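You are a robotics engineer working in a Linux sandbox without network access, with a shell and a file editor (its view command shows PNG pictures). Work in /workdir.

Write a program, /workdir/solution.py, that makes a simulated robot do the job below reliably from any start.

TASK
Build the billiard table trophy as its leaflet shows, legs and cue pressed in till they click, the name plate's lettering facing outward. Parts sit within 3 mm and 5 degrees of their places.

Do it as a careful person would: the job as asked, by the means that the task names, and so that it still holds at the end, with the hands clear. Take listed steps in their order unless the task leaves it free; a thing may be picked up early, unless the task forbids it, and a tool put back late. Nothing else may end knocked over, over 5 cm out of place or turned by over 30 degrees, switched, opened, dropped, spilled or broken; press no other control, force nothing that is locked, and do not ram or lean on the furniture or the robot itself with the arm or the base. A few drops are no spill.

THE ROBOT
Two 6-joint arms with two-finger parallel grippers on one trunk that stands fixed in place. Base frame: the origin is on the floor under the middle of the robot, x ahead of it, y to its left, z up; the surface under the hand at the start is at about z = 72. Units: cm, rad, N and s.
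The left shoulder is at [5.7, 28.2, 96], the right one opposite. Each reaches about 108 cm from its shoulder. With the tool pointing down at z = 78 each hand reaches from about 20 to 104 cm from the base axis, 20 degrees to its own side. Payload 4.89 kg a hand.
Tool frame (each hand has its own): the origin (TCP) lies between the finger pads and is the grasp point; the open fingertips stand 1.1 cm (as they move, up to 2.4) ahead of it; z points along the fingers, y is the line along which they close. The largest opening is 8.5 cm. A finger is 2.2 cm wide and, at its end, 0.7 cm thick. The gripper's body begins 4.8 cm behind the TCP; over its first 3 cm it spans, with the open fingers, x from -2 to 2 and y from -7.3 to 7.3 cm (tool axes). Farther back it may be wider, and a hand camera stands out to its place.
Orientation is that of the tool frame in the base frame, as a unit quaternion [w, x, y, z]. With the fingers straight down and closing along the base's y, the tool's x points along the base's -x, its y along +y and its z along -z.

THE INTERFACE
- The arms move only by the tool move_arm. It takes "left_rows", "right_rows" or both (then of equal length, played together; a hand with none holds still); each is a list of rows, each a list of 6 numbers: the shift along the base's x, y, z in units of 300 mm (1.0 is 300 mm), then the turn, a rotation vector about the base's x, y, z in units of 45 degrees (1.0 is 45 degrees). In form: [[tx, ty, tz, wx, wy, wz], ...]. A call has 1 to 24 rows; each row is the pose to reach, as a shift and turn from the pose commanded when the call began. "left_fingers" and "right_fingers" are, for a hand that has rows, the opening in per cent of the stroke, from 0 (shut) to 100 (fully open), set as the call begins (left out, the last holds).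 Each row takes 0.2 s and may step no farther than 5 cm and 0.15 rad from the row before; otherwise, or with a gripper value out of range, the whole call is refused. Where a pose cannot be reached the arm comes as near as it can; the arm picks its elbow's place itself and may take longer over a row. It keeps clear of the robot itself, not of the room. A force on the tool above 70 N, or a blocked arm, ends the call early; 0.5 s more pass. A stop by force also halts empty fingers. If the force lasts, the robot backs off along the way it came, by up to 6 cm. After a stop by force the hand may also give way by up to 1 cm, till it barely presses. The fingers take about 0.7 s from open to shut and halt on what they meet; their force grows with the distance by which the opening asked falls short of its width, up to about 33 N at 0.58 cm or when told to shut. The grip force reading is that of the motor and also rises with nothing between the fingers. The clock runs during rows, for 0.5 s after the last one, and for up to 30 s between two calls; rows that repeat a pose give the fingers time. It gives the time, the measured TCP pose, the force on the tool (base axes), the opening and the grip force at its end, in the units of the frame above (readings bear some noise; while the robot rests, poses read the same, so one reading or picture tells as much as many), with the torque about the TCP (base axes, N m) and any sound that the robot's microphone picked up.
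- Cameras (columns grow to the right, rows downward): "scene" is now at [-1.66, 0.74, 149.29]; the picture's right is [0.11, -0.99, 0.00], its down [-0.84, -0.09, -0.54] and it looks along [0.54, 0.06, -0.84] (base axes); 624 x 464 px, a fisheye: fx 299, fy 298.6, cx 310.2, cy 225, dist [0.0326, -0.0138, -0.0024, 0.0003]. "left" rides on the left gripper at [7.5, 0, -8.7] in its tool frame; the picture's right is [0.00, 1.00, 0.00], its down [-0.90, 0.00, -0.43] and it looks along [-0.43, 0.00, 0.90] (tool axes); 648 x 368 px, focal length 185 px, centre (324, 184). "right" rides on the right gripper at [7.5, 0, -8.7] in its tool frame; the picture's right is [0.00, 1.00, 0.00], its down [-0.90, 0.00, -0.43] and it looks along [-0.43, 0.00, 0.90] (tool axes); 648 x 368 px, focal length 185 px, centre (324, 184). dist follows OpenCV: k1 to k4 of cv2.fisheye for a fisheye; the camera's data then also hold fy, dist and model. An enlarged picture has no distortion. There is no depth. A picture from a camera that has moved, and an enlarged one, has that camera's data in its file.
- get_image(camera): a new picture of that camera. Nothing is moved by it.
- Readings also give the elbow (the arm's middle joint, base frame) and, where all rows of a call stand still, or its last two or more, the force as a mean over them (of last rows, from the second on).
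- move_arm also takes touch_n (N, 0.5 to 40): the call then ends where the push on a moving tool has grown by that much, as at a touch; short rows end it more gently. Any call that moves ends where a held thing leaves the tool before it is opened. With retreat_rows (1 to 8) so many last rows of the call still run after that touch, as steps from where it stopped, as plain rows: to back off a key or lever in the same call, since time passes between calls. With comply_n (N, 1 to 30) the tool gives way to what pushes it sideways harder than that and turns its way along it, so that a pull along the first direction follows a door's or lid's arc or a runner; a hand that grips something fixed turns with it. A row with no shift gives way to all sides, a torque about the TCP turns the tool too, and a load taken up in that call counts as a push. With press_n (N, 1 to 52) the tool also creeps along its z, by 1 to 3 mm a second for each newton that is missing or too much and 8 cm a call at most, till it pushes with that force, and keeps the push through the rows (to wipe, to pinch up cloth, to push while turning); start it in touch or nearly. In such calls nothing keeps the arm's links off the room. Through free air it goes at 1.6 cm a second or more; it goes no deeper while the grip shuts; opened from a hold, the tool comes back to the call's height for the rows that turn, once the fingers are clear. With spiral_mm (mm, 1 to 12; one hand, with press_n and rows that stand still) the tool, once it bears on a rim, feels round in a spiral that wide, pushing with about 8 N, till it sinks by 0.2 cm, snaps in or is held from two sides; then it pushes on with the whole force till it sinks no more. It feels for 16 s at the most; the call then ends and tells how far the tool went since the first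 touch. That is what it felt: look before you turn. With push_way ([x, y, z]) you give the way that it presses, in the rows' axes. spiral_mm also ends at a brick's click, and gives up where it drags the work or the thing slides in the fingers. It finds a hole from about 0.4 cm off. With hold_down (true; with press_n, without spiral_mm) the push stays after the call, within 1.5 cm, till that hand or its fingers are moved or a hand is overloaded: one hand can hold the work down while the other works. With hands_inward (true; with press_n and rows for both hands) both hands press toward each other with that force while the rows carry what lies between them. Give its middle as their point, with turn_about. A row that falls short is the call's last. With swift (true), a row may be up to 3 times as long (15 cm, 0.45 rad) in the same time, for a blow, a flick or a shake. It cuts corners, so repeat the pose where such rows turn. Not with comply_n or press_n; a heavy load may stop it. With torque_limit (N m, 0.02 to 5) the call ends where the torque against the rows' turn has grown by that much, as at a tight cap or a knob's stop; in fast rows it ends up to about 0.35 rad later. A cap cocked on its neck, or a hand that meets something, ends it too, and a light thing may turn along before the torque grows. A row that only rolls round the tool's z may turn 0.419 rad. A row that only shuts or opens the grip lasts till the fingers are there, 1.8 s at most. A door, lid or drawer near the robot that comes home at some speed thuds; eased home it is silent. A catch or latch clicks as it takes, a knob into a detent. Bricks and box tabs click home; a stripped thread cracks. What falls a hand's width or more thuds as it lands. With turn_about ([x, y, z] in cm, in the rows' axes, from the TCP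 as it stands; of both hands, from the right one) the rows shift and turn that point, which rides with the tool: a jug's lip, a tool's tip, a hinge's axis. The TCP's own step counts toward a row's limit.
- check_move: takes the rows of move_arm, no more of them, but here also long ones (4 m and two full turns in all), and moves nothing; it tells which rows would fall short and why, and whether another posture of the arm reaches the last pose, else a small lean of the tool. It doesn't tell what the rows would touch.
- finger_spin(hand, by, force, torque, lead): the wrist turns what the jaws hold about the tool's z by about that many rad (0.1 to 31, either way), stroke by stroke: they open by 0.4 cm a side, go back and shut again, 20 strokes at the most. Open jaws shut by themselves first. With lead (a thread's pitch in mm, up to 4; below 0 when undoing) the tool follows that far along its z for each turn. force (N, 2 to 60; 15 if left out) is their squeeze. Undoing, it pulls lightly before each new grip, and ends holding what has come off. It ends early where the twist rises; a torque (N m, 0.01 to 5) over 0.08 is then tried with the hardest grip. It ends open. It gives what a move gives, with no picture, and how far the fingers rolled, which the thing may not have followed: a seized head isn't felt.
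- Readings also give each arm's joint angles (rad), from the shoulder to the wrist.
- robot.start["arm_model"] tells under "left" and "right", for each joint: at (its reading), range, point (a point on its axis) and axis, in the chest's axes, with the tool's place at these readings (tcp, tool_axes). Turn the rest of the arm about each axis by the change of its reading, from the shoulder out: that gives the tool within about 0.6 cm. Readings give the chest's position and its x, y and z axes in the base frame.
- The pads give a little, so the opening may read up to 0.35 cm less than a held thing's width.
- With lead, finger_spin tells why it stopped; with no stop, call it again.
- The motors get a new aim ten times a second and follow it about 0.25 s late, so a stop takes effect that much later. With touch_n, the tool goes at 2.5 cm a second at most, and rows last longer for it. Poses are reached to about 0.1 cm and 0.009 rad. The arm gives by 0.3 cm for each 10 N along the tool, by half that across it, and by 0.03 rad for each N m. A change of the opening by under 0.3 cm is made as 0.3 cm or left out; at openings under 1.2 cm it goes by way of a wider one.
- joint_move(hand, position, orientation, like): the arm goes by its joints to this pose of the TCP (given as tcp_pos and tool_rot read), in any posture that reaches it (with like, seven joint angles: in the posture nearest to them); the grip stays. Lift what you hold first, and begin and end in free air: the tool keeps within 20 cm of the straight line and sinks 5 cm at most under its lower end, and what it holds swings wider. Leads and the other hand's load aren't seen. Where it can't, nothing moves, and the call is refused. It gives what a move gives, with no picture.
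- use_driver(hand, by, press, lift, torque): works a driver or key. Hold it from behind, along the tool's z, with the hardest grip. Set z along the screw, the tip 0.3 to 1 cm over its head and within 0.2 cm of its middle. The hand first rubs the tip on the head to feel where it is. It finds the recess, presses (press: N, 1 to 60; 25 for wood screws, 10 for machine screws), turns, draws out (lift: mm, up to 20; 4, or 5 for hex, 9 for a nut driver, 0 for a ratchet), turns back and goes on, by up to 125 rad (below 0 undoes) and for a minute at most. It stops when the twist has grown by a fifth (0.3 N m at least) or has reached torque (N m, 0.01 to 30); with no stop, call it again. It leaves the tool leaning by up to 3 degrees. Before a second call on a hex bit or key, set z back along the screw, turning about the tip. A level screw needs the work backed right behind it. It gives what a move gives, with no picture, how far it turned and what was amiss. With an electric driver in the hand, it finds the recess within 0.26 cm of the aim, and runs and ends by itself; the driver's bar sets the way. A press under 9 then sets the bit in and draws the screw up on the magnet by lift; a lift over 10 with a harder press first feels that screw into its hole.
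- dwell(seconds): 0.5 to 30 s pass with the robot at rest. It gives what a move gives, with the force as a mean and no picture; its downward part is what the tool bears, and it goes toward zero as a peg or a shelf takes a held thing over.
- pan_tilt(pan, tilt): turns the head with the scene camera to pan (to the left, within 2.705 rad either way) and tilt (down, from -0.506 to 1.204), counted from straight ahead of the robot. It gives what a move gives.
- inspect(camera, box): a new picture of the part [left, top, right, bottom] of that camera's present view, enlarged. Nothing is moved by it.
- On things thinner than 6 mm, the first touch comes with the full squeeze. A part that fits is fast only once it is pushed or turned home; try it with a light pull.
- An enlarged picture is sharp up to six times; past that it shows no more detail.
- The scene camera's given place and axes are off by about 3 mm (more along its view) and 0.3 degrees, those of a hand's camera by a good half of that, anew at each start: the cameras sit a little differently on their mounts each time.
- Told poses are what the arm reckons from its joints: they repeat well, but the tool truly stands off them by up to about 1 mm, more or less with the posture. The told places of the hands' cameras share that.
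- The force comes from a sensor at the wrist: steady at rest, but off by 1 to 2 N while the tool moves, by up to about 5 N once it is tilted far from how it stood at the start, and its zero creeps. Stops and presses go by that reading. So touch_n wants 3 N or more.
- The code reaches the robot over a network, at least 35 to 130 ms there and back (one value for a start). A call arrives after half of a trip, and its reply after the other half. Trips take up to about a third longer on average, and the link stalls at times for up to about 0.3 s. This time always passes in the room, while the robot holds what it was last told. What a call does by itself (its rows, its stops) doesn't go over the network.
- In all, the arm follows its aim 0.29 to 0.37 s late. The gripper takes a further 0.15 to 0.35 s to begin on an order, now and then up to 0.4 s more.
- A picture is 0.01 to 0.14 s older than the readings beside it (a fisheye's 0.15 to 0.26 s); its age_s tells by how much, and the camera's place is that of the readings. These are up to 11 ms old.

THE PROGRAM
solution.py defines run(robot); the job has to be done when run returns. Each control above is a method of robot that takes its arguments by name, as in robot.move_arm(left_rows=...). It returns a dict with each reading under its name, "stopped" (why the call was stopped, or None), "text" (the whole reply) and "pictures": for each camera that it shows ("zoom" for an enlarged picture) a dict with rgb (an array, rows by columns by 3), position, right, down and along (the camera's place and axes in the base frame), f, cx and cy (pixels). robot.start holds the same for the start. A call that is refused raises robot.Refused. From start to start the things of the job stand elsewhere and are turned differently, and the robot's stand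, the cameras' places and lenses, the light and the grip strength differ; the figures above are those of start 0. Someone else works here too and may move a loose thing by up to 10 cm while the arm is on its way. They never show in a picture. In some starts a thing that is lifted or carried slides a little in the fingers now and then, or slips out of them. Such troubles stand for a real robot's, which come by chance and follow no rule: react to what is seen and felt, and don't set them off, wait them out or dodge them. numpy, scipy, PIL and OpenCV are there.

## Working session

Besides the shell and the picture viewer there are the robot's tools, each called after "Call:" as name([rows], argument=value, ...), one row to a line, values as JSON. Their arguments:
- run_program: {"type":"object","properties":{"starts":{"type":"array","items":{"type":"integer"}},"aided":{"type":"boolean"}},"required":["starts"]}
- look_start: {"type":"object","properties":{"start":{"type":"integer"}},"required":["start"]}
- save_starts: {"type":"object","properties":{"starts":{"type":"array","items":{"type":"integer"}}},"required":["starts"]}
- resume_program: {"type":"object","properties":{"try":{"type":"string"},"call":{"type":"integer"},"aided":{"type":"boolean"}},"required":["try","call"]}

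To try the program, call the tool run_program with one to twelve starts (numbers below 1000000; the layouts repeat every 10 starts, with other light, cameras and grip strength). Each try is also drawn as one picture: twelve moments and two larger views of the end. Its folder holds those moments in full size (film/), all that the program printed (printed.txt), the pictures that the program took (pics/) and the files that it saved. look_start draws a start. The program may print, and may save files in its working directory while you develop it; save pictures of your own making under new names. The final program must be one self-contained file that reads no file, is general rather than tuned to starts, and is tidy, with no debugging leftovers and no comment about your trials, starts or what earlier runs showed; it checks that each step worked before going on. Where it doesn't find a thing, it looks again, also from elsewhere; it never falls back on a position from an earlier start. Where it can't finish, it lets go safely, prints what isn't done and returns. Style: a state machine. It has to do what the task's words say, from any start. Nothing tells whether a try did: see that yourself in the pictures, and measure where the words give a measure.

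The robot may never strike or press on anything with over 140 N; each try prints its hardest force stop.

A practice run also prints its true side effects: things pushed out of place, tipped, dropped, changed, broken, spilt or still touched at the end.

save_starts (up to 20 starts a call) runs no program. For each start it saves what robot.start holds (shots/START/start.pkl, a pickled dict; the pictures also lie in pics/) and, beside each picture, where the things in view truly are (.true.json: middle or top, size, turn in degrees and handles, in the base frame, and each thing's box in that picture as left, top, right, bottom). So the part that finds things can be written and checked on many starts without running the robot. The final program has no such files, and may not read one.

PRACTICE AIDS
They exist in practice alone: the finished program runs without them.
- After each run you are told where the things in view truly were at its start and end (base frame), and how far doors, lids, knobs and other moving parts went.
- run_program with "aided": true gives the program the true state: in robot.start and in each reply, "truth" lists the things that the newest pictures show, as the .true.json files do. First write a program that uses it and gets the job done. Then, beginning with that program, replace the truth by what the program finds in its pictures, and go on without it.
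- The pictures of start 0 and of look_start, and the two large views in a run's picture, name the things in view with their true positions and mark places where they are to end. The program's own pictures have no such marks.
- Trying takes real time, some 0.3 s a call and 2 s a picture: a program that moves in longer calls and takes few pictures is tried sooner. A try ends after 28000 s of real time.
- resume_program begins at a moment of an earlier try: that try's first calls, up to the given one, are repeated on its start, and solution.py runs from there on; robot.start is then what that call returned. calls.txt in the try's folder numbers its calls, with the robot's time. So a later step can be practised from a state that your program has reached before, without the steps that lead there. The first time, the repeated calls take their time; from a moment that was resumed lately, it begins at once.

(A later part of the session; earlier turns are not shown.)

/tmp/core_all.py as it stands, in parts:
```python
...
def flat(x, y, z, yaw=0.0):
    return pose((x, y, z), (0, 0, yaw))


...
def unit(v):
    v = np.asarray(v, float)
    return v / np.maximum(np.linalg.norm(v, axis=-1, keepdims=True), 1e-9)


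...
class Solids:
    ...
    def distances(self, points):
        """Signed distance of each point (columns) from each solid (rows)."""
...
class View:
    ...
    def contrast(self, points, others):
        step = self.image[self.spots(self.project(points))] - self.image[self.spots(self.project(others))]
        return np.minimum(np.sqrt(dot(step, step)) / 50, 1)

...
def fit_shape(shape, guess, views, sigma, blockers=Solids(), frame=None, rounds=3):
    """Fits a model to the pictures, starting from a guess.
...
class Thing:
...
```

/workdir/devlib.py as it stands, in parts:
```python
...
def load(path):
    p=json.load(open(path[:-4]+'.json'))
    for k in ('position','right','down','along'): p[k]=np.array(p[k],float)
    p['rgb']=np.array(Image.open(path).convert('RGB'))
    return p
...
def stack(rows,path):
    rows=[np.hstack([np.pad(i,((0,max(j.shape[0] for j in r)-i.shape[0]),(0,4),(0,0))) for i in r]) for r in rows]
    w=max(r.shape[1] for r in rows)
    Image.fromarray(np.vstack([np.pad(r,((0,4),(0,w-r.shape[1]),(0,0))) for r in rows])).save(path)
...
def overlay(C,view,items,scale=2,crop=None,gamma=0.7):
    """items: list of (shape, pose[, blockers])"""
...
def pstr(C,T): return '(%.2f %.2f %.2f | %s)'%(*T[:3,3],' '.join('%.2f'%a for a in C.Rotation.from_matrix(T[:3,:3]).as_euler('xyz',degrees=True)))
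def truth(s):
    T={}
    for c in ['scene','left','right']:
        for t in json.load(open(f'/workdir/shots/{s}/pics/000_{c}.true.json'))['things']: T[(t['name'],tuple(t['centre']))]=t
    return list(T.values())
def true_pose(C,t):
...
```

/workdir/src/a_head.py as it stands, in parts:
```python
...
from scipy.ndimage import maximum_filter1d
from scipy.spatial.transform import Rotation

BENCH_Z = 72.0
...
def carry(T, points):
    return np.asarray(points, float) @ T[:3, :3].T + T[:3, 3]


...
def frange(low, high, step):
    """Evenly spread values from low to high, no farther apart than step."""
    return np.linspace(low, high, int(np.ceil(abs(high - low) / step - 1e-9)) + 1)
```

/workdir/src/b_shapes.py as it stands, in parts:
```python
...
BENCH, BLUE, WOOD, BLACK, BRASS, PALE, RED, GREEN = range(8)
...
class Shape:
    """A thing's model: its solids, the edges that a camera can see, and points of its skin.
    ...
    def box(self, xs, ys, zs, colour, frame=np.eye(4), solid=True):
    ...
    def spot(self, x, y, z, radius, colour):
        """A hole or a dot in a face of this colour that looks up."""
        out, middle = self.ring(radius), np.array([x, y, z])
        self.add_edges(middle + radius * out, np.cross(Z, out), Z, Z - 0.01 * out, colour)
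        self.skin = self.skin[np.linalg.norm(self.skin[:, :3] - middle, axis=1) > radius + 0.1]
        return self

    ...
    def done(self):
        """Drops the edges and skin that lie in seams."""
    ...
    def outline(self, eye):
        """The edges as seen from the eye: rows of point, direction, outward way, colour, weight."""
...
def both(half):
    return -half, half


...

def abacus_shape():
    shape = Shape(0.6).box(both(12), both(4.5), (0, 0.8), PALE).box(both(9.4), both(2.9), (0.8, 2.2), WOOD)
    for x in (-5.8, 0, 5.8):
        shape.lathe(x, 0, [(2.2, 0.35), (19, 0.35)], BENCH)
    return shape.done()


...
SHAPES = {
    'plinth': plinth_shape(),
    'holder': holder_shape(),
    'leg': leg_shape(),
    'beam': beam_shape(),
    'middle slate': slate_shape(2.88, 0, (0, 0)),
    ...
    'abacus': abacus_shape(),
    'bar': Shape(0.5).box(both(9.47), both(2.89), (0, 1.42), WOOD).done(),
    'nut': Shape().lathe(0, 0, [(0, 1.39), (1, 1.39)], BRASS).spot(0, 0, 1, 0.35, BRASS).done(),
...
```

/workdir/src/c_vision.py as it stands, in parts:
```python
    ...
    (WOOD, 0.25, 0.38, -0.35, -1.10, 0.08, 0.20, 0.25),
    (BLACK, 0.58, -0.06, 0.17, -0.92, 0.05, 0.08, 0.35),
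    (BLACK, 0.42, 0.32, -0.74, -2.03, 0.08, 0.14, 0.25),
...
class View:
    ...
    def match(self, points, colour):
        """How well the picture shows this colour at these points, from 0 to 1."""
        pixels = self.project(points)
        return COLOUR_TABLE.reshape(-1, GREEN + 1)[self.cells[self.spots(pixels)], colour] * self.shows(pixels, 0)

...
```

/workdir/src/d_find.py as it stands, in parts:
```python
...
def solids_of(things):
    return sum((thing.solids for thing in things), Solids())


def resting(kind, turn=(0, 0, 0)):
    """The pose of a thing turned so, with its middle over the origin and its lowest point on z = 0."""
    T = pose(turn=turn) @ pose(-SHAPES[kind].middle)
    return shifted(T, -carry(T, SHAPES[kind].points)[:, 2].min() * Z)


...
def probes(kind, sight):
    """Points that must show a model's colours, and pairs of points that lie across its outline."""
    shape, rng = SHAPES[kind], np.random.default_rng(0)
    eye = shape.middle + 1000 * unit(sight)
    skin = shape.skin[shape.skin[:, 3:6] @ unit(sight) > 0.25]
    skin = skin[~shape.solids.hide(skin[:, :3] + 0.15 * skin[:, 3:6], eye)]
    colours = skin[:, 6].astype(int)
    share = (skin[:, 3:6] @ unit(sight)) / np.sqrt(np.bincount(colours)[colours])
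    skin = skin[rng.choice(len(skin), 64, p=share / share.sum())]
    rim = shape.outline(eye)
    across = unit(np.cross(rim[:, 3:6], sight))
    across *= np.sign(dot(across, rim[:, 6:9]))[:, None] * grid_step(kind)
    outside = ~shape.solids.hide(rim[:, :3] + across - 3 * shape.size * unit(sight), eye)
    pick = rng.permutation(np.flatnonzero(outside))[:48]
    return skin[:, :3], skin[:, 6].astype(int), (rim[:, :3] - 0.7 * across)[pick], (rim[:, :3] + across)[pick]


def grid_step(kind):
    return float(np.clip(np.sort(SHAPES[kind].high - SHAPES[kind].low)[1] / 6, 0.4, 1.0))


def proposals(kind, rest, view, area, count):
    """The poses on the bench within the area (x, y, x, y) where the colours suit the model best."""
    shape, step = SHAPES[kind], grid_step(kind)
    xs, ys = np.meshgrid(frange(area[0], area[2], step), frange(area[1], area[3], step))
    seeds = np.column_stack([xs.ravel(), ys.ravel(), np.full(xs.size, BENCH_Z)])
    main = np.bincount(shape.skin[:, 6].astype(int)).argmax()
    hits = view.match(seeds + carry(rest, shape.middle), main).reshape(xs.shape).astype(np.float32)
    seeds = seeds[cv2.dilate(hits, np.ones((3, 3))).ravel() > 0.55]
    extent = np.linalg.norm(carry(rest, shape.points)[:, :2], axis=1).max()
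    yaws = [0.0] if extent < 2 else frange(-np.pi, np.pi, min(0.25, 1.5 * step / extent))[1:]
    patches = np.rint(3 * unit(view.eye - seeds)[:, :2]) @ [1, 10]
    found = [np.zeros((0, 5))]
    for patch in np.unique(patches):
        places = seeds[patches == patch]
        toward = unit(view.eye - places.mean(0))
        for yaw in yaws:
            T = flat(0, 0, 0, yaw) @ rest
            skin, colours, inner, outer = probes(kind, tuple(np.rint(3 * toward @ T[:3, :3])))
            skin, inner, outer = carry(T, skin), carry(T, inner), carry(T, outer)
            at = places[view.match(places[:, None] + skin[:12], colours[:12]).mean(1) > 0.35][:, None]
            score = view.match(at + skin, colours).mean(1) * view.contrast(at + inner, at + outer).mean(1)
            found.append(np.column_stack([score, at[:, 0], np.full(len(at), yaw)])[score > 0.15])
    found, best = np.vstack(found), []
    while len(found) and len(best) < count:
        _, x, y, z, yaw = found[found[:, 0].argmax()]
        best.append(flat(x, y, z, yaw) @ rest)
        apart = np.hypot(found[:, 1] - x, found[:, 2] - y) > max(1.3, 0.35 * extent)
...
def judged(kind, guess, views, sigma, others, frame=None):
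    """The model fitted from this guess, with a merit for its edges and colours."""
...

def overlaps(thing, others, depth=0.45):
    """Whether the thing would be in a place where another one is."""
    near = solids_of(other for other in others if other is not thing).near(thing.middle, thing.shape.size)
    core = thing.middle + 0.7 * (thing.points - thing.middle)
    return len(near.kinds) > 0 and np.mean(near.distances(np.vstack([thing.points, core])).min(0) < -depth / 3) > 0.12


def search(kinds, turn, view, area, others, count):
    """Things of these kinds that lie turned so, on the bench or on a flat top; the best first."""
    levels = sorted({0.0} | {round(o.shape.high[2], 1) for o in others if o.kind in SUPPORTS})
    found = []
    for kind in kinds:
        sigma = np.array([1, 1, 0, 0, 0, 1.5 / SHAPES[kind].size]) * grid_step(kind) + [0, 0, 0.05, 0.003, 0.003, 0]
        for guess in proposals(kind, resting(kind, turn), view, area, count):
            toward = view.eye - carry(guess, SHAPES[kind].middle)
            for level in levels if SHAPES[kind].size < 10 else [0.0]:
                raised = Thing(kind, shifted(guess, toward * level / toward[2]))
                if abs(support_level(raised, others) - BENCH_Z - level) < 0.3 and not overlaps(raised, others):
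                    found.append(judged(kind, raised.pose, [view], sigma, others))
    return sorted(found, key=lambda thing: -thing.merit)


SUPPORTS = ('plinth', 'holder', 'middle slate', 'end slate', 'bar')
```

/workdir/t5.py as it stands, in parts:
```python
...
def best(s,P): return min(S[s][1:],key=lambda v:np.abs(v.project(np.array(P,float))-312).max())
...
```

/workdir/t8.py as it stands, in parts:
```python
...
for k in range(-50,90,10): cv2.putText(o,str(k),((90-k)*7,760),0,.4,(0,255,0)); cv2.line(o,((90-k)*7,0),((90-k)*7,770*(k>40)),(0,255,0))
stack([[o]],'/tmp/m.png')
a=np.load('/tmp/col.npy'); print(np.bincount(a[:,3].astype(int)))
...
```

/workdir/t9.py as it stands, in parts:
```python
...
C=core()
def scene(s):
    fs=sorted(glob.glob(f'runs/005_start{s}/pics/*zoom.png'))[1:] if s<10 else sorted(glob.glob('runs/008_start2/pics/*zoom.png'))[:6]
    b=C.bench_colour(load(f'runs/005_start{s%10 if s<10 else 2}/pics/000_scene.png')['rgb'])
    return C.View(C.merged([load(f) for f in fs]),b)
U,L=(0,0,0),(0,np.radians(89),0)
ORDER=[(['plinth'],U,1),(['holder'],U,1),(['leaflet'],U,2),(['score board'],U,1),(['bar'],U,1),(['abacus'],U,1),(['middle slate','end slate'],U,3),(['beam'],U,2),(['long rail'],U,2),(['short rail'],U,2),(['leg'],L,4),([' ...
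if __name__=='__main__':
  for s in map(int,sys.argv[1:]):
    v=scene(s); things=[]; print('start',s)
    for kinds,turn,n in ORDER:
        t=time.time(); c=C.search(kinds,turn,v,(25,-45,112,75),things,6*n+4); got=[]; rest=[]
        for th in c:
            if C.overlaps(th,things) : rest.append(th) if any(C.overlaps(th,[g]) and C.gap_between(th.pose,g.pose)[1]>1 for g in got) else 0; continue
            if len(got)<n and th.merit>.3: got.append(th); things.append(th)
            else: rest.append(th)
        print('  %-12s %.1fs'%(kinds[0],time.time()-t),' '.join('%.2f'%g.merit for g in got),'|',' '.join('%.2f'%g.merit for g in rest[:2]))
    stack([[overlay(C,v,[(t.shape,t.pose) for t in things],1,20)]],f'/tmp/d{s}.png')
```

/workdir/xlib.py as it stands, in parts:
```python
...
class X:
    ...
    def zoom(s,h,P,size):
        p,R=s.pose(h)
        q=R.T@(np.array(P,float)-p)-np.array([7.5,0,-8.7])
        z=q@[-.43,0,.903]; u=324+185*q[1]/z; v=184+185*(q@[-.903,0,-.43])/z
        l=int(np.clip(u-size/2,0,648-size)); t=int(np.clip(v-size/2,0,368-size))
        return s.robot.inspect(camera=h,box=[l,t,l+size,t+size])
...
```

View /tmp/d12.png

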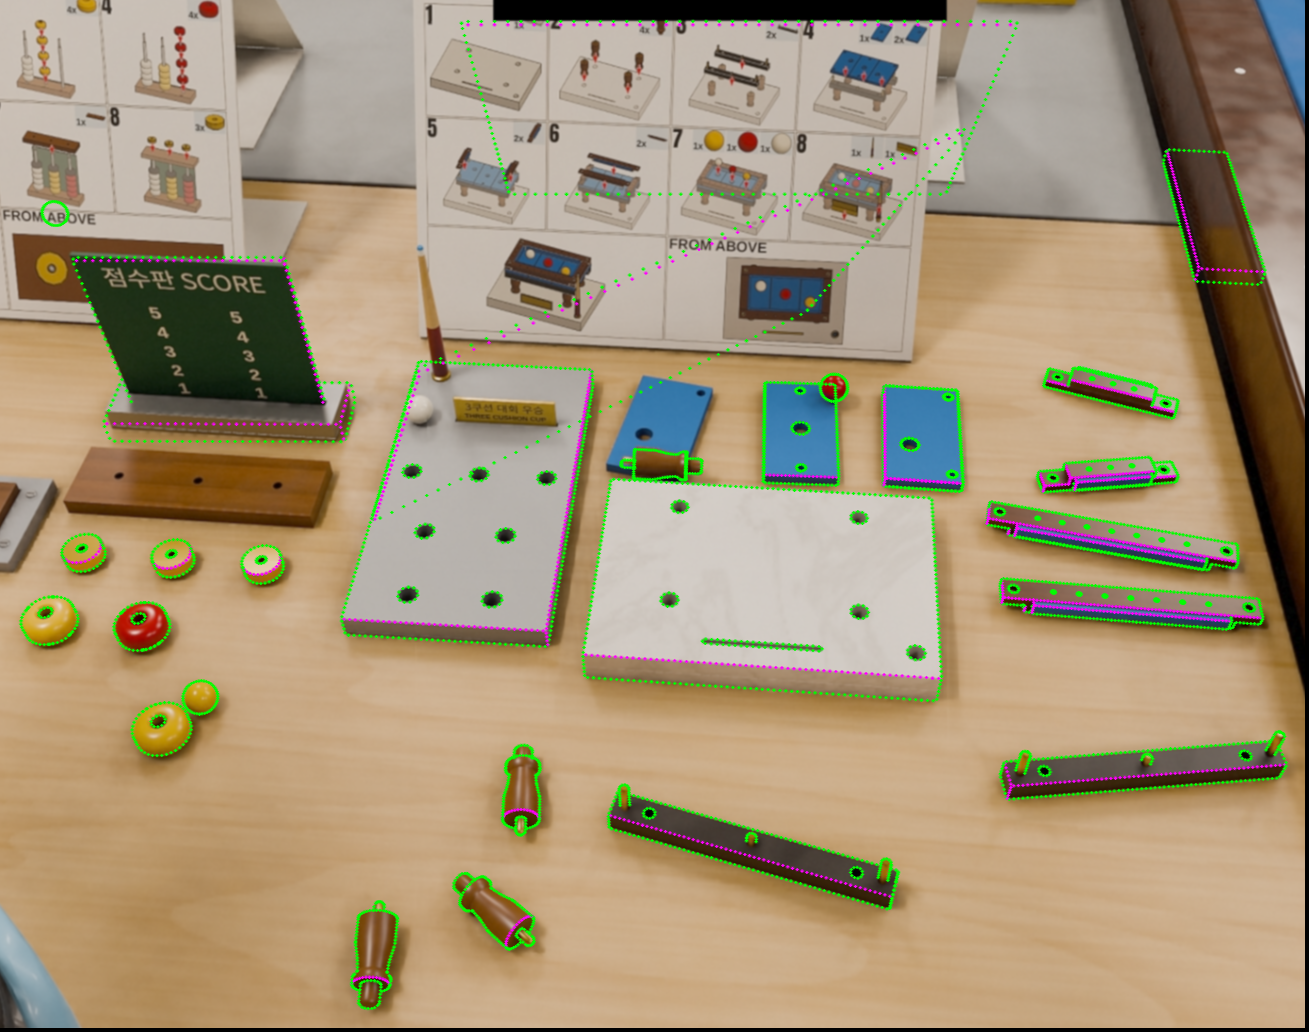

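```bash
cd /workdir && python3 - <<'E'
s=open('src/d_find.py').read()
s=s.replace('''def proposals(kind, rest, view, area, count):
    """The poses on the bench within the area (x, y, x, y) where the colours suit the model best."""
    shape, step = SHAPES[kind], grid_step(kind)
    xs, ys = np.meshgrid(frange(area[0], area[2], step), frange(area[1], area[3], step))
    seeds = np.column_stack([xs.ravel(), ys.ravel(), np.full(xs.size, BENCH_Z)])
    main = np.bincount(shape.skin[:, 6].astype(int)).argmax()
    hits = view.match(seeds + carry(rest, shape.middle), main).reshape(xs.shape).astype(np.float32)
    seeds = seeds[cv2.dilate(hits, np.ones((3, 3))).ravel() > 0.55]
    extent = np.linalg.norm(carry(rest, shape.points)[:, :2], axis=1).max()
    yaws = [0.0] if extent < 2 else frange(-np.pi, np.pi, min(0.25, 1.5 * step / extent))[1:]
''','''def bench_grid(area, step):
    """Points of the bench's level over the box round an outline, and which of them lie within it."""
    xs, ys = np.meshgrid(*(frange(low, high, step) for low, high in zip(area.min(0), area.max(0))))
    points = np.stack([xs, ys, np.full(xs.shape, BENCH_Z)], -1)
    return points, inset(area, points) >= 0


def inset(area, points):
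    """How far the points lie within a convex outline."""
    planes = ConvexHull(area).equations
    return -(points[..., :2] @ planes[:, :2].T + planes[:, 2]).max(-1)


def bench_outline(view):
    points = bench_grid(REACHED_AREA, 1.0)[0]
    bare = cv2.morphologyEx((view.match(points, BENCH) > 0.7).astype(np.uint8), cv2.MORPH_OPEN, np.ones((5, 5)))
    labels = cv2.connectedComponents(bare)[1]
    top = points[labels == 1 + np.bincount(labels.ravel())[1:].argmax()][:, :2]
    return top[ConvexHull(top).vertices]


def proposals(kind, rest, view, area, count):
    """The poses on the bench within the area's outline where the colours suit the model best."""
    shape, step = SHAPES[kind], grid_step(kind)
    seeds, within = bench_grid(area, step)
    main = np.bincount(shape.skin[:, 6].astype(int)).argmax()
    hits = view.match(seeds + carry(rest, shape.middle), main).astype(np.float32)
    seeds = seeds[within & (cv2.dilate(hits, np.ones((3, 3))) > 0.55)]
    extent = np.linalg.norm(carry(rest, shape.points)[:, :2], axis=1).max()
    swing = 0.3 if kind in FACING_THE_ROBOT else np.pi
    yaws = [0.0] if extent < 2 else frange(-swing, swing, min(0.25, 1.5 * step / extent))[1:] - np.pi / 2
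''')
s=s.replace("""SUPPORTS = ('plinth', 'holder', 'middle slate', 'end slate', 'bar')
""","""SUPPORTS = ('plinth', 'holder', 'middle slate', 'end slate', 'bar')
FACING_THE_ROBOT = ('leaflet', 'abacus')
REACHED_AREA = np.array([(15, -65), (120, -65), (120, 80), (15, 80)], float)
""")
s=s.replace("""            skin, inner, outer = carry(T, skin)""","""            if len(inner) == 0:
                continue
            skin, inner, outer = carry(T, skin)""")
open('src/d_find.py','w').write(s)
s=open('src/a_head.py').read()
s=s.replace("from scipy.spatial.transform","from scipy.spatial import ConvexHull\nfrom scipy.spatial.transform")
open('src/a_head.py','w').write(s)
s=open('src/b_shapes.py').read()
s=s.replace("""    'bar': Shape(0.5).box(both(9.47), both(2.89), (0, 1.42), WOOD).done(),""","""    'bar': bar_shape(),""")
s=s.replace("""def abacus_shape():""","""def bar_shape():
    shape = Shape(0.5).box(both(9.47), both(2.89), (0, 1.42), WOOD)
    for x in (-6.1, 0, 6.1):
        shape.spot(x, 0, 1.42, 0.36, WOOD)
    return shape.done()


def abacus_shape():""").replace("for x in (-5.8, 0, 5.8):","for x in (-6.1, 0, 6.1):")
open('src/b_shapes.py','w').write(s)
s=open('src/c_vision.py').read()
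s=s.replace("    (BLACK, 0.58,","    (WOOD, 0.15, 0.38, -0.70, -0.75, 0.10, 0.30, 0.25),\n    (BLACK, 0.58,")
open('src/c_vision.py','w').write(s)
s=open('t9.py').read()
s=s.replace("things=[]; print('start',s)","things=[]; area=C.bench_outline(v); line=''").replace("(25,-45,112,75)","area")
s=s.replace("""print('  %-12s %.1fs'%(kinds[0],time.time()-t),' '.join('%.2f'%g.merit for g in got),'|',' '.join('%.2f'%g.merit for g in rest[:2]))""","""line+=' %s:'%(kinds[0][:2]+kinds[0][-2:])+','.join('%.0f'%(100*g.merit) for g in got)+'|'+','.join('%.0f'%(100*g.merit) for g in rest[:1])""")
s=s.replace("    stack([[overlay","""    print(s,line)
    for t in truth(s%10):
        k,T=true_pose(C,t); m=np.array(t['centre']); c=[g for g in things if g.kind==k]
        d=min([np.linalg.norm(g.middle-m) for g in c]+[99])
        if d>.8: print('    MISS',k,m,'%.1f'%d)
    import pickle; pickle.dump([(t.kind,t.pose,t.merit) for t in things],open(f'/tmp/th{s}.pkl','wb'))
    stack([[overlay""")
open('t9.py','w').write(s)
E
time (python3 t9.py 0 1 2 3 4 12 > /tmp/o1 2>&1 & python3 t9.py 5 6 7 8 9 > /tmp/o2 2>&1; wait); cat /tmp/o1 /tmp/o2
```

```text
0  plth:81|56 hoer:| leet:| scrd:| baar:|13 abus:|14 mite:| beam:88,82|85 loil:83|37 shil:89|46 leeg:74,72,41|41 read:78,51|29 nuut:|16 whll:48|38 rell:48|16 yell:|27
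    MISS end slate [85.8 18.6 72.4] 99.0
    MISS short rail [ 89.7 -15.3  72.7] 25.5
    MISS long rail [ 83.2 -15.6  72.7] 8.2
    MISS end slate [85.1 -0.7 72.4] 99.0
    MISS middle slate [85.   9.7 72.4] 99.0
    MISS red ball [87.3 47.1 73.1] 28.2
    MISS yellow ball [75.9 29.5 74.9] 99.0
    MISS plate [79.8 32.5 74.3] 99.0
    MISS leg [64.4 42.7 73.1] 1.0
1  plth:80|51 hoer:|28 leet:|7 scrd:| baar:|19 abus:|8 mite:| beam:85,83|85 loil:|16 shil:|18 leeg:65,63|33 read:86,85|25 nuut:|24 whll:35|30 rell:89|41 yell:56|44
    MISS plinth [67.2  4.8 73.3] 0.9
    MISS beam [47.7 -2.8 73.9] 0.9
    MISS end slate [83.9 14.9 72.4] 99.0
    MISS short rail [ 89.2 -22.3  72.7] 99.0
    MISS long rail [ 70.7 -19.4  72.7] 99.0
    MISS beam [ 60.8 -21.   73.9] 1.0
    MISS end slate [86.  -7.8 72.4] 99.0
    MISS short rail [ 82.1 -21.8  72.7] 99.0
    MISS long rail [ 75.9 -19.5  72.7] 99.0
    MISS middle slate [85.6  2.6 72.4] 99.0
    MISS white ball [79.1  3.6 73.1] 23.0
    MISS yellow ball [77.5 35.  74.9] 19.0
    MISS plate [79.8 27.5 74.3] 99.0
    MISS leg [89.7 21.7 73.1] 39.1
    MISS leg [91.7 32.1 73.1] 39.6
2  plth:87|53 hoer:36| leet:|6 scrd:| baar:|17 abus:|12 mite:|12 beam:91,87|90 loil:80|37 shil:|19 leeg:72,65,60|33 read:91,89,85|48 nuut:83,39|26 whll:35|30 rell:39|15 yell:31|
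    MISS end slate [79.3  8.7 72.4] 99.0
    MISS short rail [ 76.8 -26.4  72.7] 99.0
    MISS end slate [ 80.1 -12.1  72.4] 99.0
    MISS short rail [ 86.9 -27.9  72.7] 99.0
    MISS long rail [ 70.1 -25.6  72.7] 6.2
    MISS middle slate [79.8 -2.5 72.4] 99.0
    MISS white ball [77.4 27.7 74.9] 44.3
    MISS red ball [83.6 -5.  74. ] 54.5
    MISS plate [77.6 20.8 74.3] 99.0
    MISS leg [73.9  8.1 74. ] 29.3
3  plth:84|50 hoer:40|40 leet:| scrd:| baar:|15 abus:|8 mite:| beam:90,85|90 loil:|8 shil:|20 leeg:67,65,56|44 read:84,83,51|48 nuut:85,44|21 whll:35|30 rell:43|15 yell:39|37
    MISS end slate [85.3 12.5 72.4] 99.0
    MISS short rail [ 84.2 -16.9  72.7] 99.0
    MISS long rail [ 71.4 -19.7  72.7] 99.0
    MISS end slate [83.6 -5.5 72.4] 99.0
    MISS short rail [ 85.3 -26.6  72.7] 99.0
    MISS long rail [ 75.9 -19.5  72.7] 99.0
    MISS middle slate [85.   4.7 72.4] 99.0
    MISS white ball [90.4 13.7 74. ] 35.4
    MISS red ball [86.  11.5 74. ] 44.1
    MISS yellow ball [79.5 37.1 73.1] 25.6
    MISS plate [80.1 25.  74.3] 99.0
4  plth:|12 hoer:33|26 leet:| scrd:| baar:|11 abus:|8 mite:| beam:82|81 loil:87|48 shil:89|42 leeg:65,63,61|35 read:85,85,82|47 nuut:36|24 whll:|29 rell:39|11 yell:46|29
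    MISS plinth [74.2 -0.3 73.3] 99.0
    MISS end slate [90.   8.9 72.4] 99.0
    MISS short rail [ 88.4 -28.7  72.7] 34.4
    MISS beam [ 71.8 -25.7  73.9] 7.2
    MISS end slate [ 90.1 -12.7  72.4] 99.0
    MISS long rail [ 81.  -26.   72.7] 35.3
    MISS middle slate [90.2 -2.8 72.4] 99.0
    MISS white ball [62.6 17.9 73.1] 99.0
    MISS red ball [93.1 17.9 73.1] 37.4
    MISS yellow ball [90.8  3.2 73.1] 50.2
    MISS plate [84.8 22.5 74.3] 99.0
12  plth:87|53 hoer:62|38 leet:|6 scrd:| baar:|22 abus:|14 mite:|15 beam:90,85|90 loil:81|36 shil:|16 leeg:68,68,58,32|35 read:90,87,85|53 nuut:87,86,85|38 whll:38|38 rell:36| yell:94|40
    MISS end slate [79.3  8.7 72.4] 99.0
    MISS short rail [ 76.8 -26.4  72.7] 99.0
    MISS end slate [ 80.1 -12.1  72.4] 99.0
    MISS short rail [ 86.9 -27.9  72.7] 99.0
    MISS long rail [ 70.1 -25.6  72.7] 6.2
    MISS middle slate [79.8 -2.5 72.4] 99.0
    MISS white ball [77.4 27.7 74.9] 32.2
    MISS red ball [83.6 -5.  74. ] 54.7
    MISS plate [77.6 20.8 74.3] 99.0
    MISS leg [73.9  8.1 74. ] 27.4
5  plth:71|45 hoer:78|57 leet:| scrd:| baar:|22 abus:|13 mite:98,98,98|98 beam:78,71|76 loil:76,68|34 shil:84,71|42 leeg:73,70,69,52|36 read:86,84,71|45 nuut:35,31|28 whll:37|37 rell:86|48 yell:73|55
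    MISS end slate [95.8 18.8 72.4] 99.0
    MISS end slate [95.   0.5 72.4] 99.0
    MISS short rail [ 95.9 -10.   72.7] 0.8
    MISS white ball [103.4  37.   73.1] 49.1
    MISS plate [91.4 32.8 74.3] 99.0
    MISS leg [73.3 35.6 75.7] 0.9
6  plth:85|51 hoer:38|37 leet:|8 scrd:| baar:|13 abus:|13 mite:| beam:86,75|82 loil:|13 shil:|17 leeg:73,65,62|36 read:84,83,82|48 nuut:87,87|23 whll:44|37 rell:83|42 yell:|
    MISS end slate [83.9  7.8 72.4] 99.0
    MISS short rail [ 80.6 -23.1  72.7] 99.0
    MISS long rail [ 71.6 -25.   72.7] 99.0
    MISS end slate [ 84.5 -10.2  72.4] 99.0
    MISS short rail [ 91.3 -31.3  72.7] 99.0
    MISS long rail [ 75.6 -25.5  72.7] 99.0
    MISS middle slate [85.3 -0.7 72.4] 99.0
    MISS white ball [81.7 -8.7 74. ] 65.7
    MISS yellow ball [75.4 25.8 74.9] 99.0
    MISS plate [79.8 22.5 74.3] 99.0
    MISS leg [96.1 25.9 73.1] 33.9
    MISS leg [57.2 18.8 73.1] 2.4
7  plth:|14 hoer:|20 leet:|5 scrd:| baar:|19 abus:|11 mite:| beam:79|79 loil:87|47 shil:|21 leeg:63|27 read:84,84,74|44 nuut:88,87,82|40 whll:38|29 rell:|15 yell:82|57
    MISS plinth [68.2 -5.3 73.3] 99.0
    MISS end slate [85.8  3.7 72.4] 99.0
    MISS short rail [ 80.1 -28.8  72.7] 99.0
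    MISS beam [ 64.8 -29.4  73.9] 5.4
    MISS end slate [ 84.4 -15.8  72.4] 99.0
    MISS short rail [ 94.  -32.1  72.7] 99.0
    MISS long rail [ 73.4 -30.   72.7] 37.6
    MISS middle slate [84.1 -4.9 72.4] 99.0
    MISS white ball [78.5 -9.  73.1] 60.2
    MISS red ball [88.6 29.  73.1] 99.0
    MISS plate [79.8 17.5 74.3] 99.0
    MISS leg [91.8 22.1 73.1] 45.3
    MISS leg [66.3  8.9 73.1] 18.3
8  plth:|27 hoer:|17 leet:|7 scrd:| baar:|9 abus:|9 mite:| beam:91,71|82 loil:|18 shil:|19 leeg:76,74,70|42 read:88,31|23 nuut:|26 whll:65|34 rell:45|16 yell:57|46
    MISS plinth [68.2  4.7 73.3] 99.0
    MISS end slate [86.1 15.8 72.4] 99.0
    MISS short rail [ 96.4 -22.1  72.7] 99.0
    MISS long rail [ 66.4 -18.5  72.7] 99.0
    MISS end slate [85.1 -8.5 72.4] 99.0
    MISS short rail [ 83.8 -26.5  72.7] 99.0
    MISS long rail [ 73.  -18.3  72.7] 99.0
    MISS middle slate [84.8  4.7 72.4] 99.0
    MISS red ball [83.9  2.6 74. ] 51.0
    MISS yellow ball [79.1 43.9 73.1] 19.3
    MISS plate [79.8 27.5 74.3] 99.0
9  plth:|15 hoer:|11 leet:| scrd:| baar:|9 abus:|7 mite:95,95,95|95 beam:91,77|86 loil:|5 shil:|16 leeg:73,70,58|34 read:91,83,48|25 nuut:38|27 whll:55|35 rell:| yell:|29
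    MISS plinth [78.7  5.4 73.3] 99.0
    MISS end slate [95.  13.9 72.4] 38.8
    MISS short rail [94.9 -7.7 72.7] 99.0
    MISS long rail [ 78.5 -21.4  72.7] 99.0
    MISS short rail [ 97.6 -22.1  72.7] 99.0
    MISS long rail [ 86.4 -21.1  72.7] 99.0
    MISS middle slate [94.8  2.8 72.4] 99.0
    MISS red ball [98.3 22.5 73.1] 99.0
    MISS yellow ball [61.9 19.4 73.1] 99.0
    MISS plate [89.3 27.  74.3] 99.0
    MISS leg [71.6 31.4 75.7] 16.0
real	1m10.711s
user	2m18.518s
sys	0m0.577s
```

```bash
cd /workdir && python3 - <<'E'
s=open('src/d_find.py').read()
a=s.index("def bench_grid"); b=s.index("def proposals")
s=s[:a]+'''def bench_grid(area, step):
    """Points on the bench's level over an area, given by its lowest and highest x and y."""
    xs, ys = np.meshgrid(*(frange(low, high, step) for low, high in zip(*area)))
    return np.stack([xs, ys, np.full(xs.shape, BENCH_Z)], -1)


def bench_area(view):
    """The part of the bench that the arms reach, from its front and right edges on."""
    points = bench_grid(REACHED_AREA, 1.0)
    bare = cv2.morphologyEx((view.match(points, BENCH) > 0.7).astype(np.uint8), cv2.MORPH_OPEN, np.ones((5, 5)))
    labels = cv2.connectedComponents(bare)[1]
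    top = points[labels == 1 + np.bincount(labels.ravel(), minlength=2)[1:].argmax()]
    return np.array([top[:, :2].min(0), REACHED_AREA[1]]) if len(top) > 300 else REACHED_AREA


'''+s[b:]
s=s.replace("seeds, within = bench_grid(area, step)","seeds = bench_grid(area, step)").replace("seeds[within & (cv2.dilate(hits, np.ones((3, 3))) > 0.55)]","seeds[cv2.dilate(hits, np.ones((3, 3))) > 0.55]")
s=s.replace("within the area's outline","within the area")
s=s.replace("np.array([(15, -65), (120, -65), (120, 80), (15, 80)], float)","np.array([(15.0, -65.0), (114.0, 80.0)])")
open('src/d_find.py','w').write(s)
s=open('src/a_head.py').read()
s=s.replace("from scipy.spatial import ConvexHull\n","")
open('src/a_head.py','w').write(s)
s=open('t9.py').read()
s=s.replace("bench_outline","bench_area").replace("    print(s,line)\n","    line+=' area %s'%area[0]\n").replace("if d>.8: print('    MISS',k,m,'%.1f'%d)","if d>1.3 and k!='plate': line+=' MISS %s %s'%(k,m)").replace("    import pickle;","    print(s,line[:420]); import pickle;")
open('t9.py','w').write(s)
E
cat > t9.sh <<'E'
export OMP_NUM_THREADS=1 OPENBLAS_NUM_THREADS=1
python3 t9.py 0 1 2 3 4 12 > /tmp/o1 2>&1 & python3 t9.py 5 6 7 8 9 > /tmp/o2 2>&1; wait; cat /tmp/o1 /tmp/o2
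E
time sh t9.sh
```

```text
0  plth:81|56 hoer:83|62 leet:| scrd:34|34 baar:75|72 abus:|16 mite:91,91,91|88 beam:88,82|85 loil:83,81|39 shil:89,66|46 leeg:74,72,53,34|40 read:82,78,52|46 nuut:90,88|28 whll:42|41 rell:89|21 yell:68|59 area [ 31. -26.] MISS end slate [85.8 18.6 72.4] MISS middle slate [85.   9.7 72.4] MISS white ball [56.3 18.4 73.1]
1  plth:80|51 hoer:81|61 leet:| scrd:37|37 baar:60|59 abus:|13 mite:96,96,96|96 beam:85,83|85 loil:85,81|40 shil:77,71|21 leeg:69,67,65,63|42 read:88,86,85|60 nuut:90,89,84|53 whll:67|58 rell:89|41 yell:89|58 area [ 31. -32.] MISS end slate [83.9 14.9 72.4] MISS middle slate [85.6  2.6 72.4] MISS white ball [79.1  3.6 73.1]
2  plth:87|53 hoer:82|60 leet:| scrd:38|37 baar:61|61 abus:|11 mite:97,97,96|94 beam:91,87|90 loil:83,80|37 shil:78,63|21 leeg:72,65,60,43|37 read:91,89,85|58 nuut:90,89,83|39 whll:80|72 rell:96|41 yell:95|57 area [ 28. -37.] MISS end slate [79.3  8.7 72.4] MISS middle slate [79.8 -2.5 72.4] MISS red ball [83.6 -5.  74. ] MISS leg [73.9  8.1 74. ]
3  plth:84|50 hoer:82|63 leet:| scrd:34|34 baar:53|51 abus:|17 mite:98,98,97|97 beam:90,85|90 loil:84,84|29 shil:83,69|27 leeg:72,67,66,56|42 read:85,83,83|61 nuut:86,86,85|55 whll:79|67 rell:88|26 yell:86|58 area [ 32. -31.] MISS end slate [85.3 12.5 72.4] MISS white ball [90.4 13.7 74. ] MISS red ball [86.  11.5 74. ]
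4  plth:83|57 hoer:84|62 leet:| scrd:31|31 baar:67|67 abus:|14 mite:98,98,98|97 beam:83,82|81 loil:87,75|48 shil:89,71|28 leeg:65,63,61,44|37 read:85,85,83|52 nuut:90,86,86|51 whll:50|47 rell:86|40 yell:81|59 area [ 36. -37.] MISS end slate [90.   8.9 72.4] MISS end slate [ 90.1 -12.7  72.4]
12  plth:87|53 hoer:83|62 leet:| scrd:37|37 baar:61|61 abus:|27 mite:95,95,95|94 beam:90,85|90 loil:82,81|36 shil:78,57|24 leeg:68,68,58,53|41 read:90,87,85|62 nuut:87,85,85|38 whll:77|69 rell:94|44 yell:94|57 area [ 27. -37.] MISS end slate [79.3  8.7 72.4] MISS middle slate [79.8 -2.5 72.4] MISS red ball [83.6 -5.  74. ] MISS leg [73.9  8.1 74. ]
5  plth:71|45 hoer:78|57 leet:| scrd:38|38 baar:70|70 abus:|14 mite:98,98,98|98 beam:78,71|76 loil:75,68|34 shil:84,72|42 leeg:72,70,69,52|34 read:86,83,53|52 nuut:90,90,88|51 whll:49|44 rell:85|49 yell:76|62 area [ 41. -27.] MISS end slate [95.8 18.8 72.4] MISS end slate [95.   0.5 72.4] MISS white ball [103.4  37.   73.1]
6  plth:85|51 hoer:82|60 leet:| scrd:39|31 baar:57|56 abus:|16 mite:97,97,96|96 beam:86,75|82 loil:77,67|31 shil:75,49|34 leeg:73,68,64,57|35 read:84,83,82|51 nuut:90,87,87|47 whll:78|39 rell:83|43 yell:77|58 area [ 31. -37.] MISS end slate [83.9  7.8 72.4] MISS end slate [ 84.5 -10.2  72.4] MISS white ball [81.7 -8.7 74. ]
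7  plth:83|56 hoer:67|49 leet:| scrd:39|36 baar:49|45 abus:|17 mite:97,97,97|93 beam:79,74|79 loil:87,52|47 shil:67,62|28 leeg:62,55,39,35|42 read:84,84,74|50 nuut:88,87,84|45 whll:40|38 rell:75|41 yell:82|59 area [ 31. -42.] MISS end slate [ 84.4 -15.8  72.4] MISS middle slate [84.1 -4.9 72.4] MISS white ball [78.5 -9.  73.1]
8  plth:88|60 hoer:86|64 leet:|5 scrd:41|34 baar:79|78 abus:|12 mite:97,97,97|93 beam:91,71|82 loil:84,79|38 shil:81|40 leeg:76,73,71,67|44 read:90,87,85|59 nuut:90,89,53|51 whll:65|61 rell:92|18 yell:98|57 area [ 31. -32.] MISS end slate [85.1 -8.5 72.4] MISS short rail [ 83.8 -26.5  72.7] MISS middle slate [84.8  4.7 72.4]
9  plth:83|56 hoer:80|58 leet:| scrd:30|30 baar:60|60 abus:|14 mite:98,98,96|96 beam:91,77|86 loil:76,61|36 shil:73,69|47 leeg:72,72,70,45|43 read:91,91,84|48 nuut:91,90,88|43 whll:43|42 rell:83|55 yell:93|59 area [ 41. -32.] MISS end slate [95.  13.9 72.4] MISS end slate [58.4  3.1 72.4] MISS white ball [62.3 29.3 73.1]
real	1m21.222s
user	2m25.296s
sys	0m0.467s
```

```bash
cd /workdir && python3 - <<'E'
s=open('src/d_find.py').read()
a=s.index("def overlaps"); b=s.index("def search")
s=s[:a]+'''def overlaps(thing, others):
    """Whether the thing would be in a place where another one is."""
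    near = solids_of(other for other in others if other is not thing).near(thing.middle, thing.shape.size)
    core = thing.middle + 0.5 * (thing.points - thing.middle)
    return len(near.kinds) > 0 and np.mean(near.distances(core).min(0) < -0.05) > 0.1


'''+s[b:]
open('src/d_find.py','w').write(s)
E
cat > t10.py <<'E'
from t9 import *
v=scene(12); area=C.bench_area(v)
T=C.flat(89.3,9.3,72,-np.pi/2)
sk,col,i,o=C.probes('leaflet',tuple(np.rint(3*C.unit(v.eye-T[:3,3])@T[:3,:3])))
print(len(i),v.match(C.carry(T,sk),col).round(1),v.contrast(C.carry(T,i),C.carry(T,o)).round(1))
print([pstr(C,p) for p in C.proposals('leaflet',C.resting('leaflet'),v,area,4)])
t=C.judged('leaflet',T,[v],[1,1,.05,.003,.003,.05],[]); print(pstr(C,t.pose),t.merit)
E
python3 t10.py
```

```text
0 [1.  1.  0.  1.  0.7 0.7 0.  1.  1.  0.  0.  0.1 1.  1.  1.  1.  0.2 1.
 1.  1.  1.  1.  1.  1.  0.5 1.  0.  0.  1.  1.  0.9 1.  1.  1.  1.  1.
 1.  0.8 0.  1.  1.  0.  1.  1.  1.  0.8 1.  1.  1.  0.3 1.  0.9 0.  1.
 1.  1.  1.  0.8 0.  1.  1.  0.  1.  0.9] []
[]
(89.47 9.46 72.11 | 0.08 0.15 -89.50) 0.5169193441228196
```

```bash
cd /workdir && sed -i 's/eye = shape.middle + 1000 \* unit(sight)/eye = shape.middle + 1e5 * unit(sight)/' src/d_find.py && python3 - <<'E'
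s=open('/workdir/src/d_find.py').read()
s=s.replace("""            if len(inner) == 0:
                continue
""","")
open('/workdir/src/d_find.py','w').write(s)
s=open('/workdir/t9.py').read()
s=s.replace("fs=sorted(glob.glob(f'runs/005_start{s}/pics/*zoom.png'))[1:] if s<10 else sorted(glob.glob('runs/008_start2/pics/*zoom.png'))[:6]","fs=sorted(glob.glob(f'runs/005_start{s}/pics/*zoom.png')) if s<10 else sorted(glob.glob('runs/008_start2/pics/*zoom.png'))[6::-1]")
s=s.replace("th.merit>.3","th.merit>.25")
open('/workdir/t9.py','w').write(s)
E
time sh t9.sh
```

```text
0  plth:81|56 hoer:83|62 leet:63,40|37 scrd:34|34 baar:75|72 abus:|14 mite:91,88,87|87 beam:88,82|85 loil:83,81|39 shil:89,66|46 leeg:74,72,53,34|40 read:82,78,46|42 nuut:90,34,28|28 whll:38|37 rell:89|21 yell:68|59 area [ 31. -26.] MISS white ball [56.3 18.4 73.1]
1  plth:80|51 hoer:81|61 leet:73,37|35 scrd:37|37 baar:60|60 abus:|13 mite:96,95,90|85 beam:85,83|85 loil:84,80|40 shil:77,71|22 leeg:70,68,63,30|42 read:87,85,84|56 nuut:90,89,84|53 whll:71|58 rell:90|17 yell:89|58 area [ 30. -32.]
2  plth:87|53 hoer:81|60 leet:69,56|44 scrd:38|37 baar:61|61 abus:|11 mite:97,94,67|93 beam:91,87|90 loil:83,80|37 shil:77,63|21 leeg:72,65,60,52|43 read:91,89,86|57 nuut:90,89,83|39 whll:80|50 rell:92|21 yell:95|57 area [ 27. -37.]
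3  plth:84|50 hoer:82|63 leet:71,39|32 scrd:35|34 baar:53|51 abus:|17 mite:98,97,83|96 beam:90,85|90 loil:84,84|29 shil:83,69|27 leeg:72,67,66,56|42 read:85,83,83|61 nuut:86,86,85|55 whll:92|64 rell:85|27 yell:86|58 area [ 32. -31.] MISS white ball [90.4 13.7 74. ]
4  plth:83|57 hoer:84|62 leet:52,31|30 scrd:36|31 baar:67|67 abus:|13 mite:98,97,95|98 beam:83,82|81 loil:87,75|48 shil:89,71|22 leeg:65,61,44,37|37 read:85,85,83|61 nuut:90,86,86|63 whll:50|37 rell:86|40 yell:81|59 area [ 36. -37.] MISS leg [52.2 13.2 73.1]
12  plth:87|53 hoer:82|62 leet:70,45|39 scrd:37|37 baar:62|61 abus:|17 mite:97,93,68|93 beam:90,85|90 loil:83,81|37 shil:78,57|25 leeg:69,68,59,50|40 read:90,90,82|62 nuut:89,86,83|39 whll:79|55 rell:90|43 yell:94|57 area [ 27. -37.]
5  plth:71|45 hoer:78|57 leet:68,33|27 scrd:38|38 baar:70|70 abus:|17 mite:98,95,94|98 beam:77,71|76 loil:76,68|34 shil:84,72|42 leeg:72,70,69,52|35 read:86,83,52|52 nuut:90,90,88|51 whll:49|41 rell:85|17 yell:76|62 area [ 41. -27.] MISS white ball [103.4  37.   73.1]
6  plth:85|50 hoer:82|60 leet:62,26|24 scrd:39|30 baar:57|56 abus:|13 mite:97,89,82|96 beam:86,75|82 loil:77,67|31 shil:75,49|35 leeg:73,68,65,57|36 read:85,84,82|51 nuut:90,87,87|46 whll:75|39 rell:83|17 yell:77|57 area [ 31. -37.]
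7  plth:83|56 hoer:67|49 leet:53,39|24 scrd:38|36 baar:49|45 abus:|16 mite:97,93,92|93 beam:79,74|79 loil:87,52|47 shil:67,64|29 leeg:62,54,44,36|42 read:84,84,74|48 nuut:88,87,84|40 whll:41|38 rell:75|41 yell:82|56 area [ 31. -42.] MISS white ball [78.5 -9.  73.1]
8  plth:88|60 hoer:86|64 leet:70,33|30 scrd:41|34 baar:79|78 abus:|11 mite:97,94,90|86 beam:91,71|82 loil:84,79|38 shil:81|40 leeg:76,73,70,67|44 read:90,88,85|62 nuut:89,89,53|51 whll:65|58 rell:87|20 yell:98|57 area [ 31. -32.] MISS short rail [ 83.8 -26.5  72.7]
9  plth:83|56 hoer:80|58 leet:68,31|29 scrd:33|31 baar:60|60 abus:|14 mite:98,95,90|96 beam:91,77|86 loil:76,61|27 shil:73,69|46 leeg:72,72,70,44|42 read:91,91,84|48 nuut:91,90,88|42 whll:44|42 rell:84|67 yell:93|59 area [ 41. -32.] MISS white ball [62.3 29.3 73.1]
real	1m28.341s
user	2m34.127s
sys	0m0.509s
```

```bash
cd /workdir && cat > t11.py <<'E'
from t9 import *
import pickle
rows=[];row=[]
for s in (0,3,4,5,7,8,9):
    v=scene(s); things=[C.Thing(*t) for t in pickle.load(open(f'/tmp/th{s}.pkl','rb'))]
    big=[t for t in things if t.shape.size>5 and t.merit>.45]
    todo=[(k,T) for k,T in (true_pose(C,t) for t in truth(s)) if k=='white ball' or (s==8 and k=='short rail')]
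    todo+=[(t.kind,t.pose) for t in things if (t.kind=='leg' and t.merit<.45) or (t.kind=='white ball' and s in (0,3,5))or (t.kind=='score board' and s==4)]
    for k,T in todo:
        o=[b for b in big if b.kind!=k]
        t=C.judged(k,T,[v],[.4,.4,.05,.003,.003,.05],o); f=C.fit_shape(t.shape,T,[v],[.4,.4,.05,.003,.003,.05],C.solids_of(o))
        im=overlay(C,v,[(t.shape,t.pose)],2 if k!='score board' else 1,30,1).copy(); cv2.putText(im,'%d %.2f q%.2f'%(s,t.merit,f.quality),(0,12),0,.45,(255,255,0)); row.append(im)
        if sum(i.shape[1] for i in row)>1100: rows.append(row); row=[]
stack(rows+[row]*(len(row)>0),'/tmp/m.png')
E
python3 t11.py && echo ok
```

```text
ok
```

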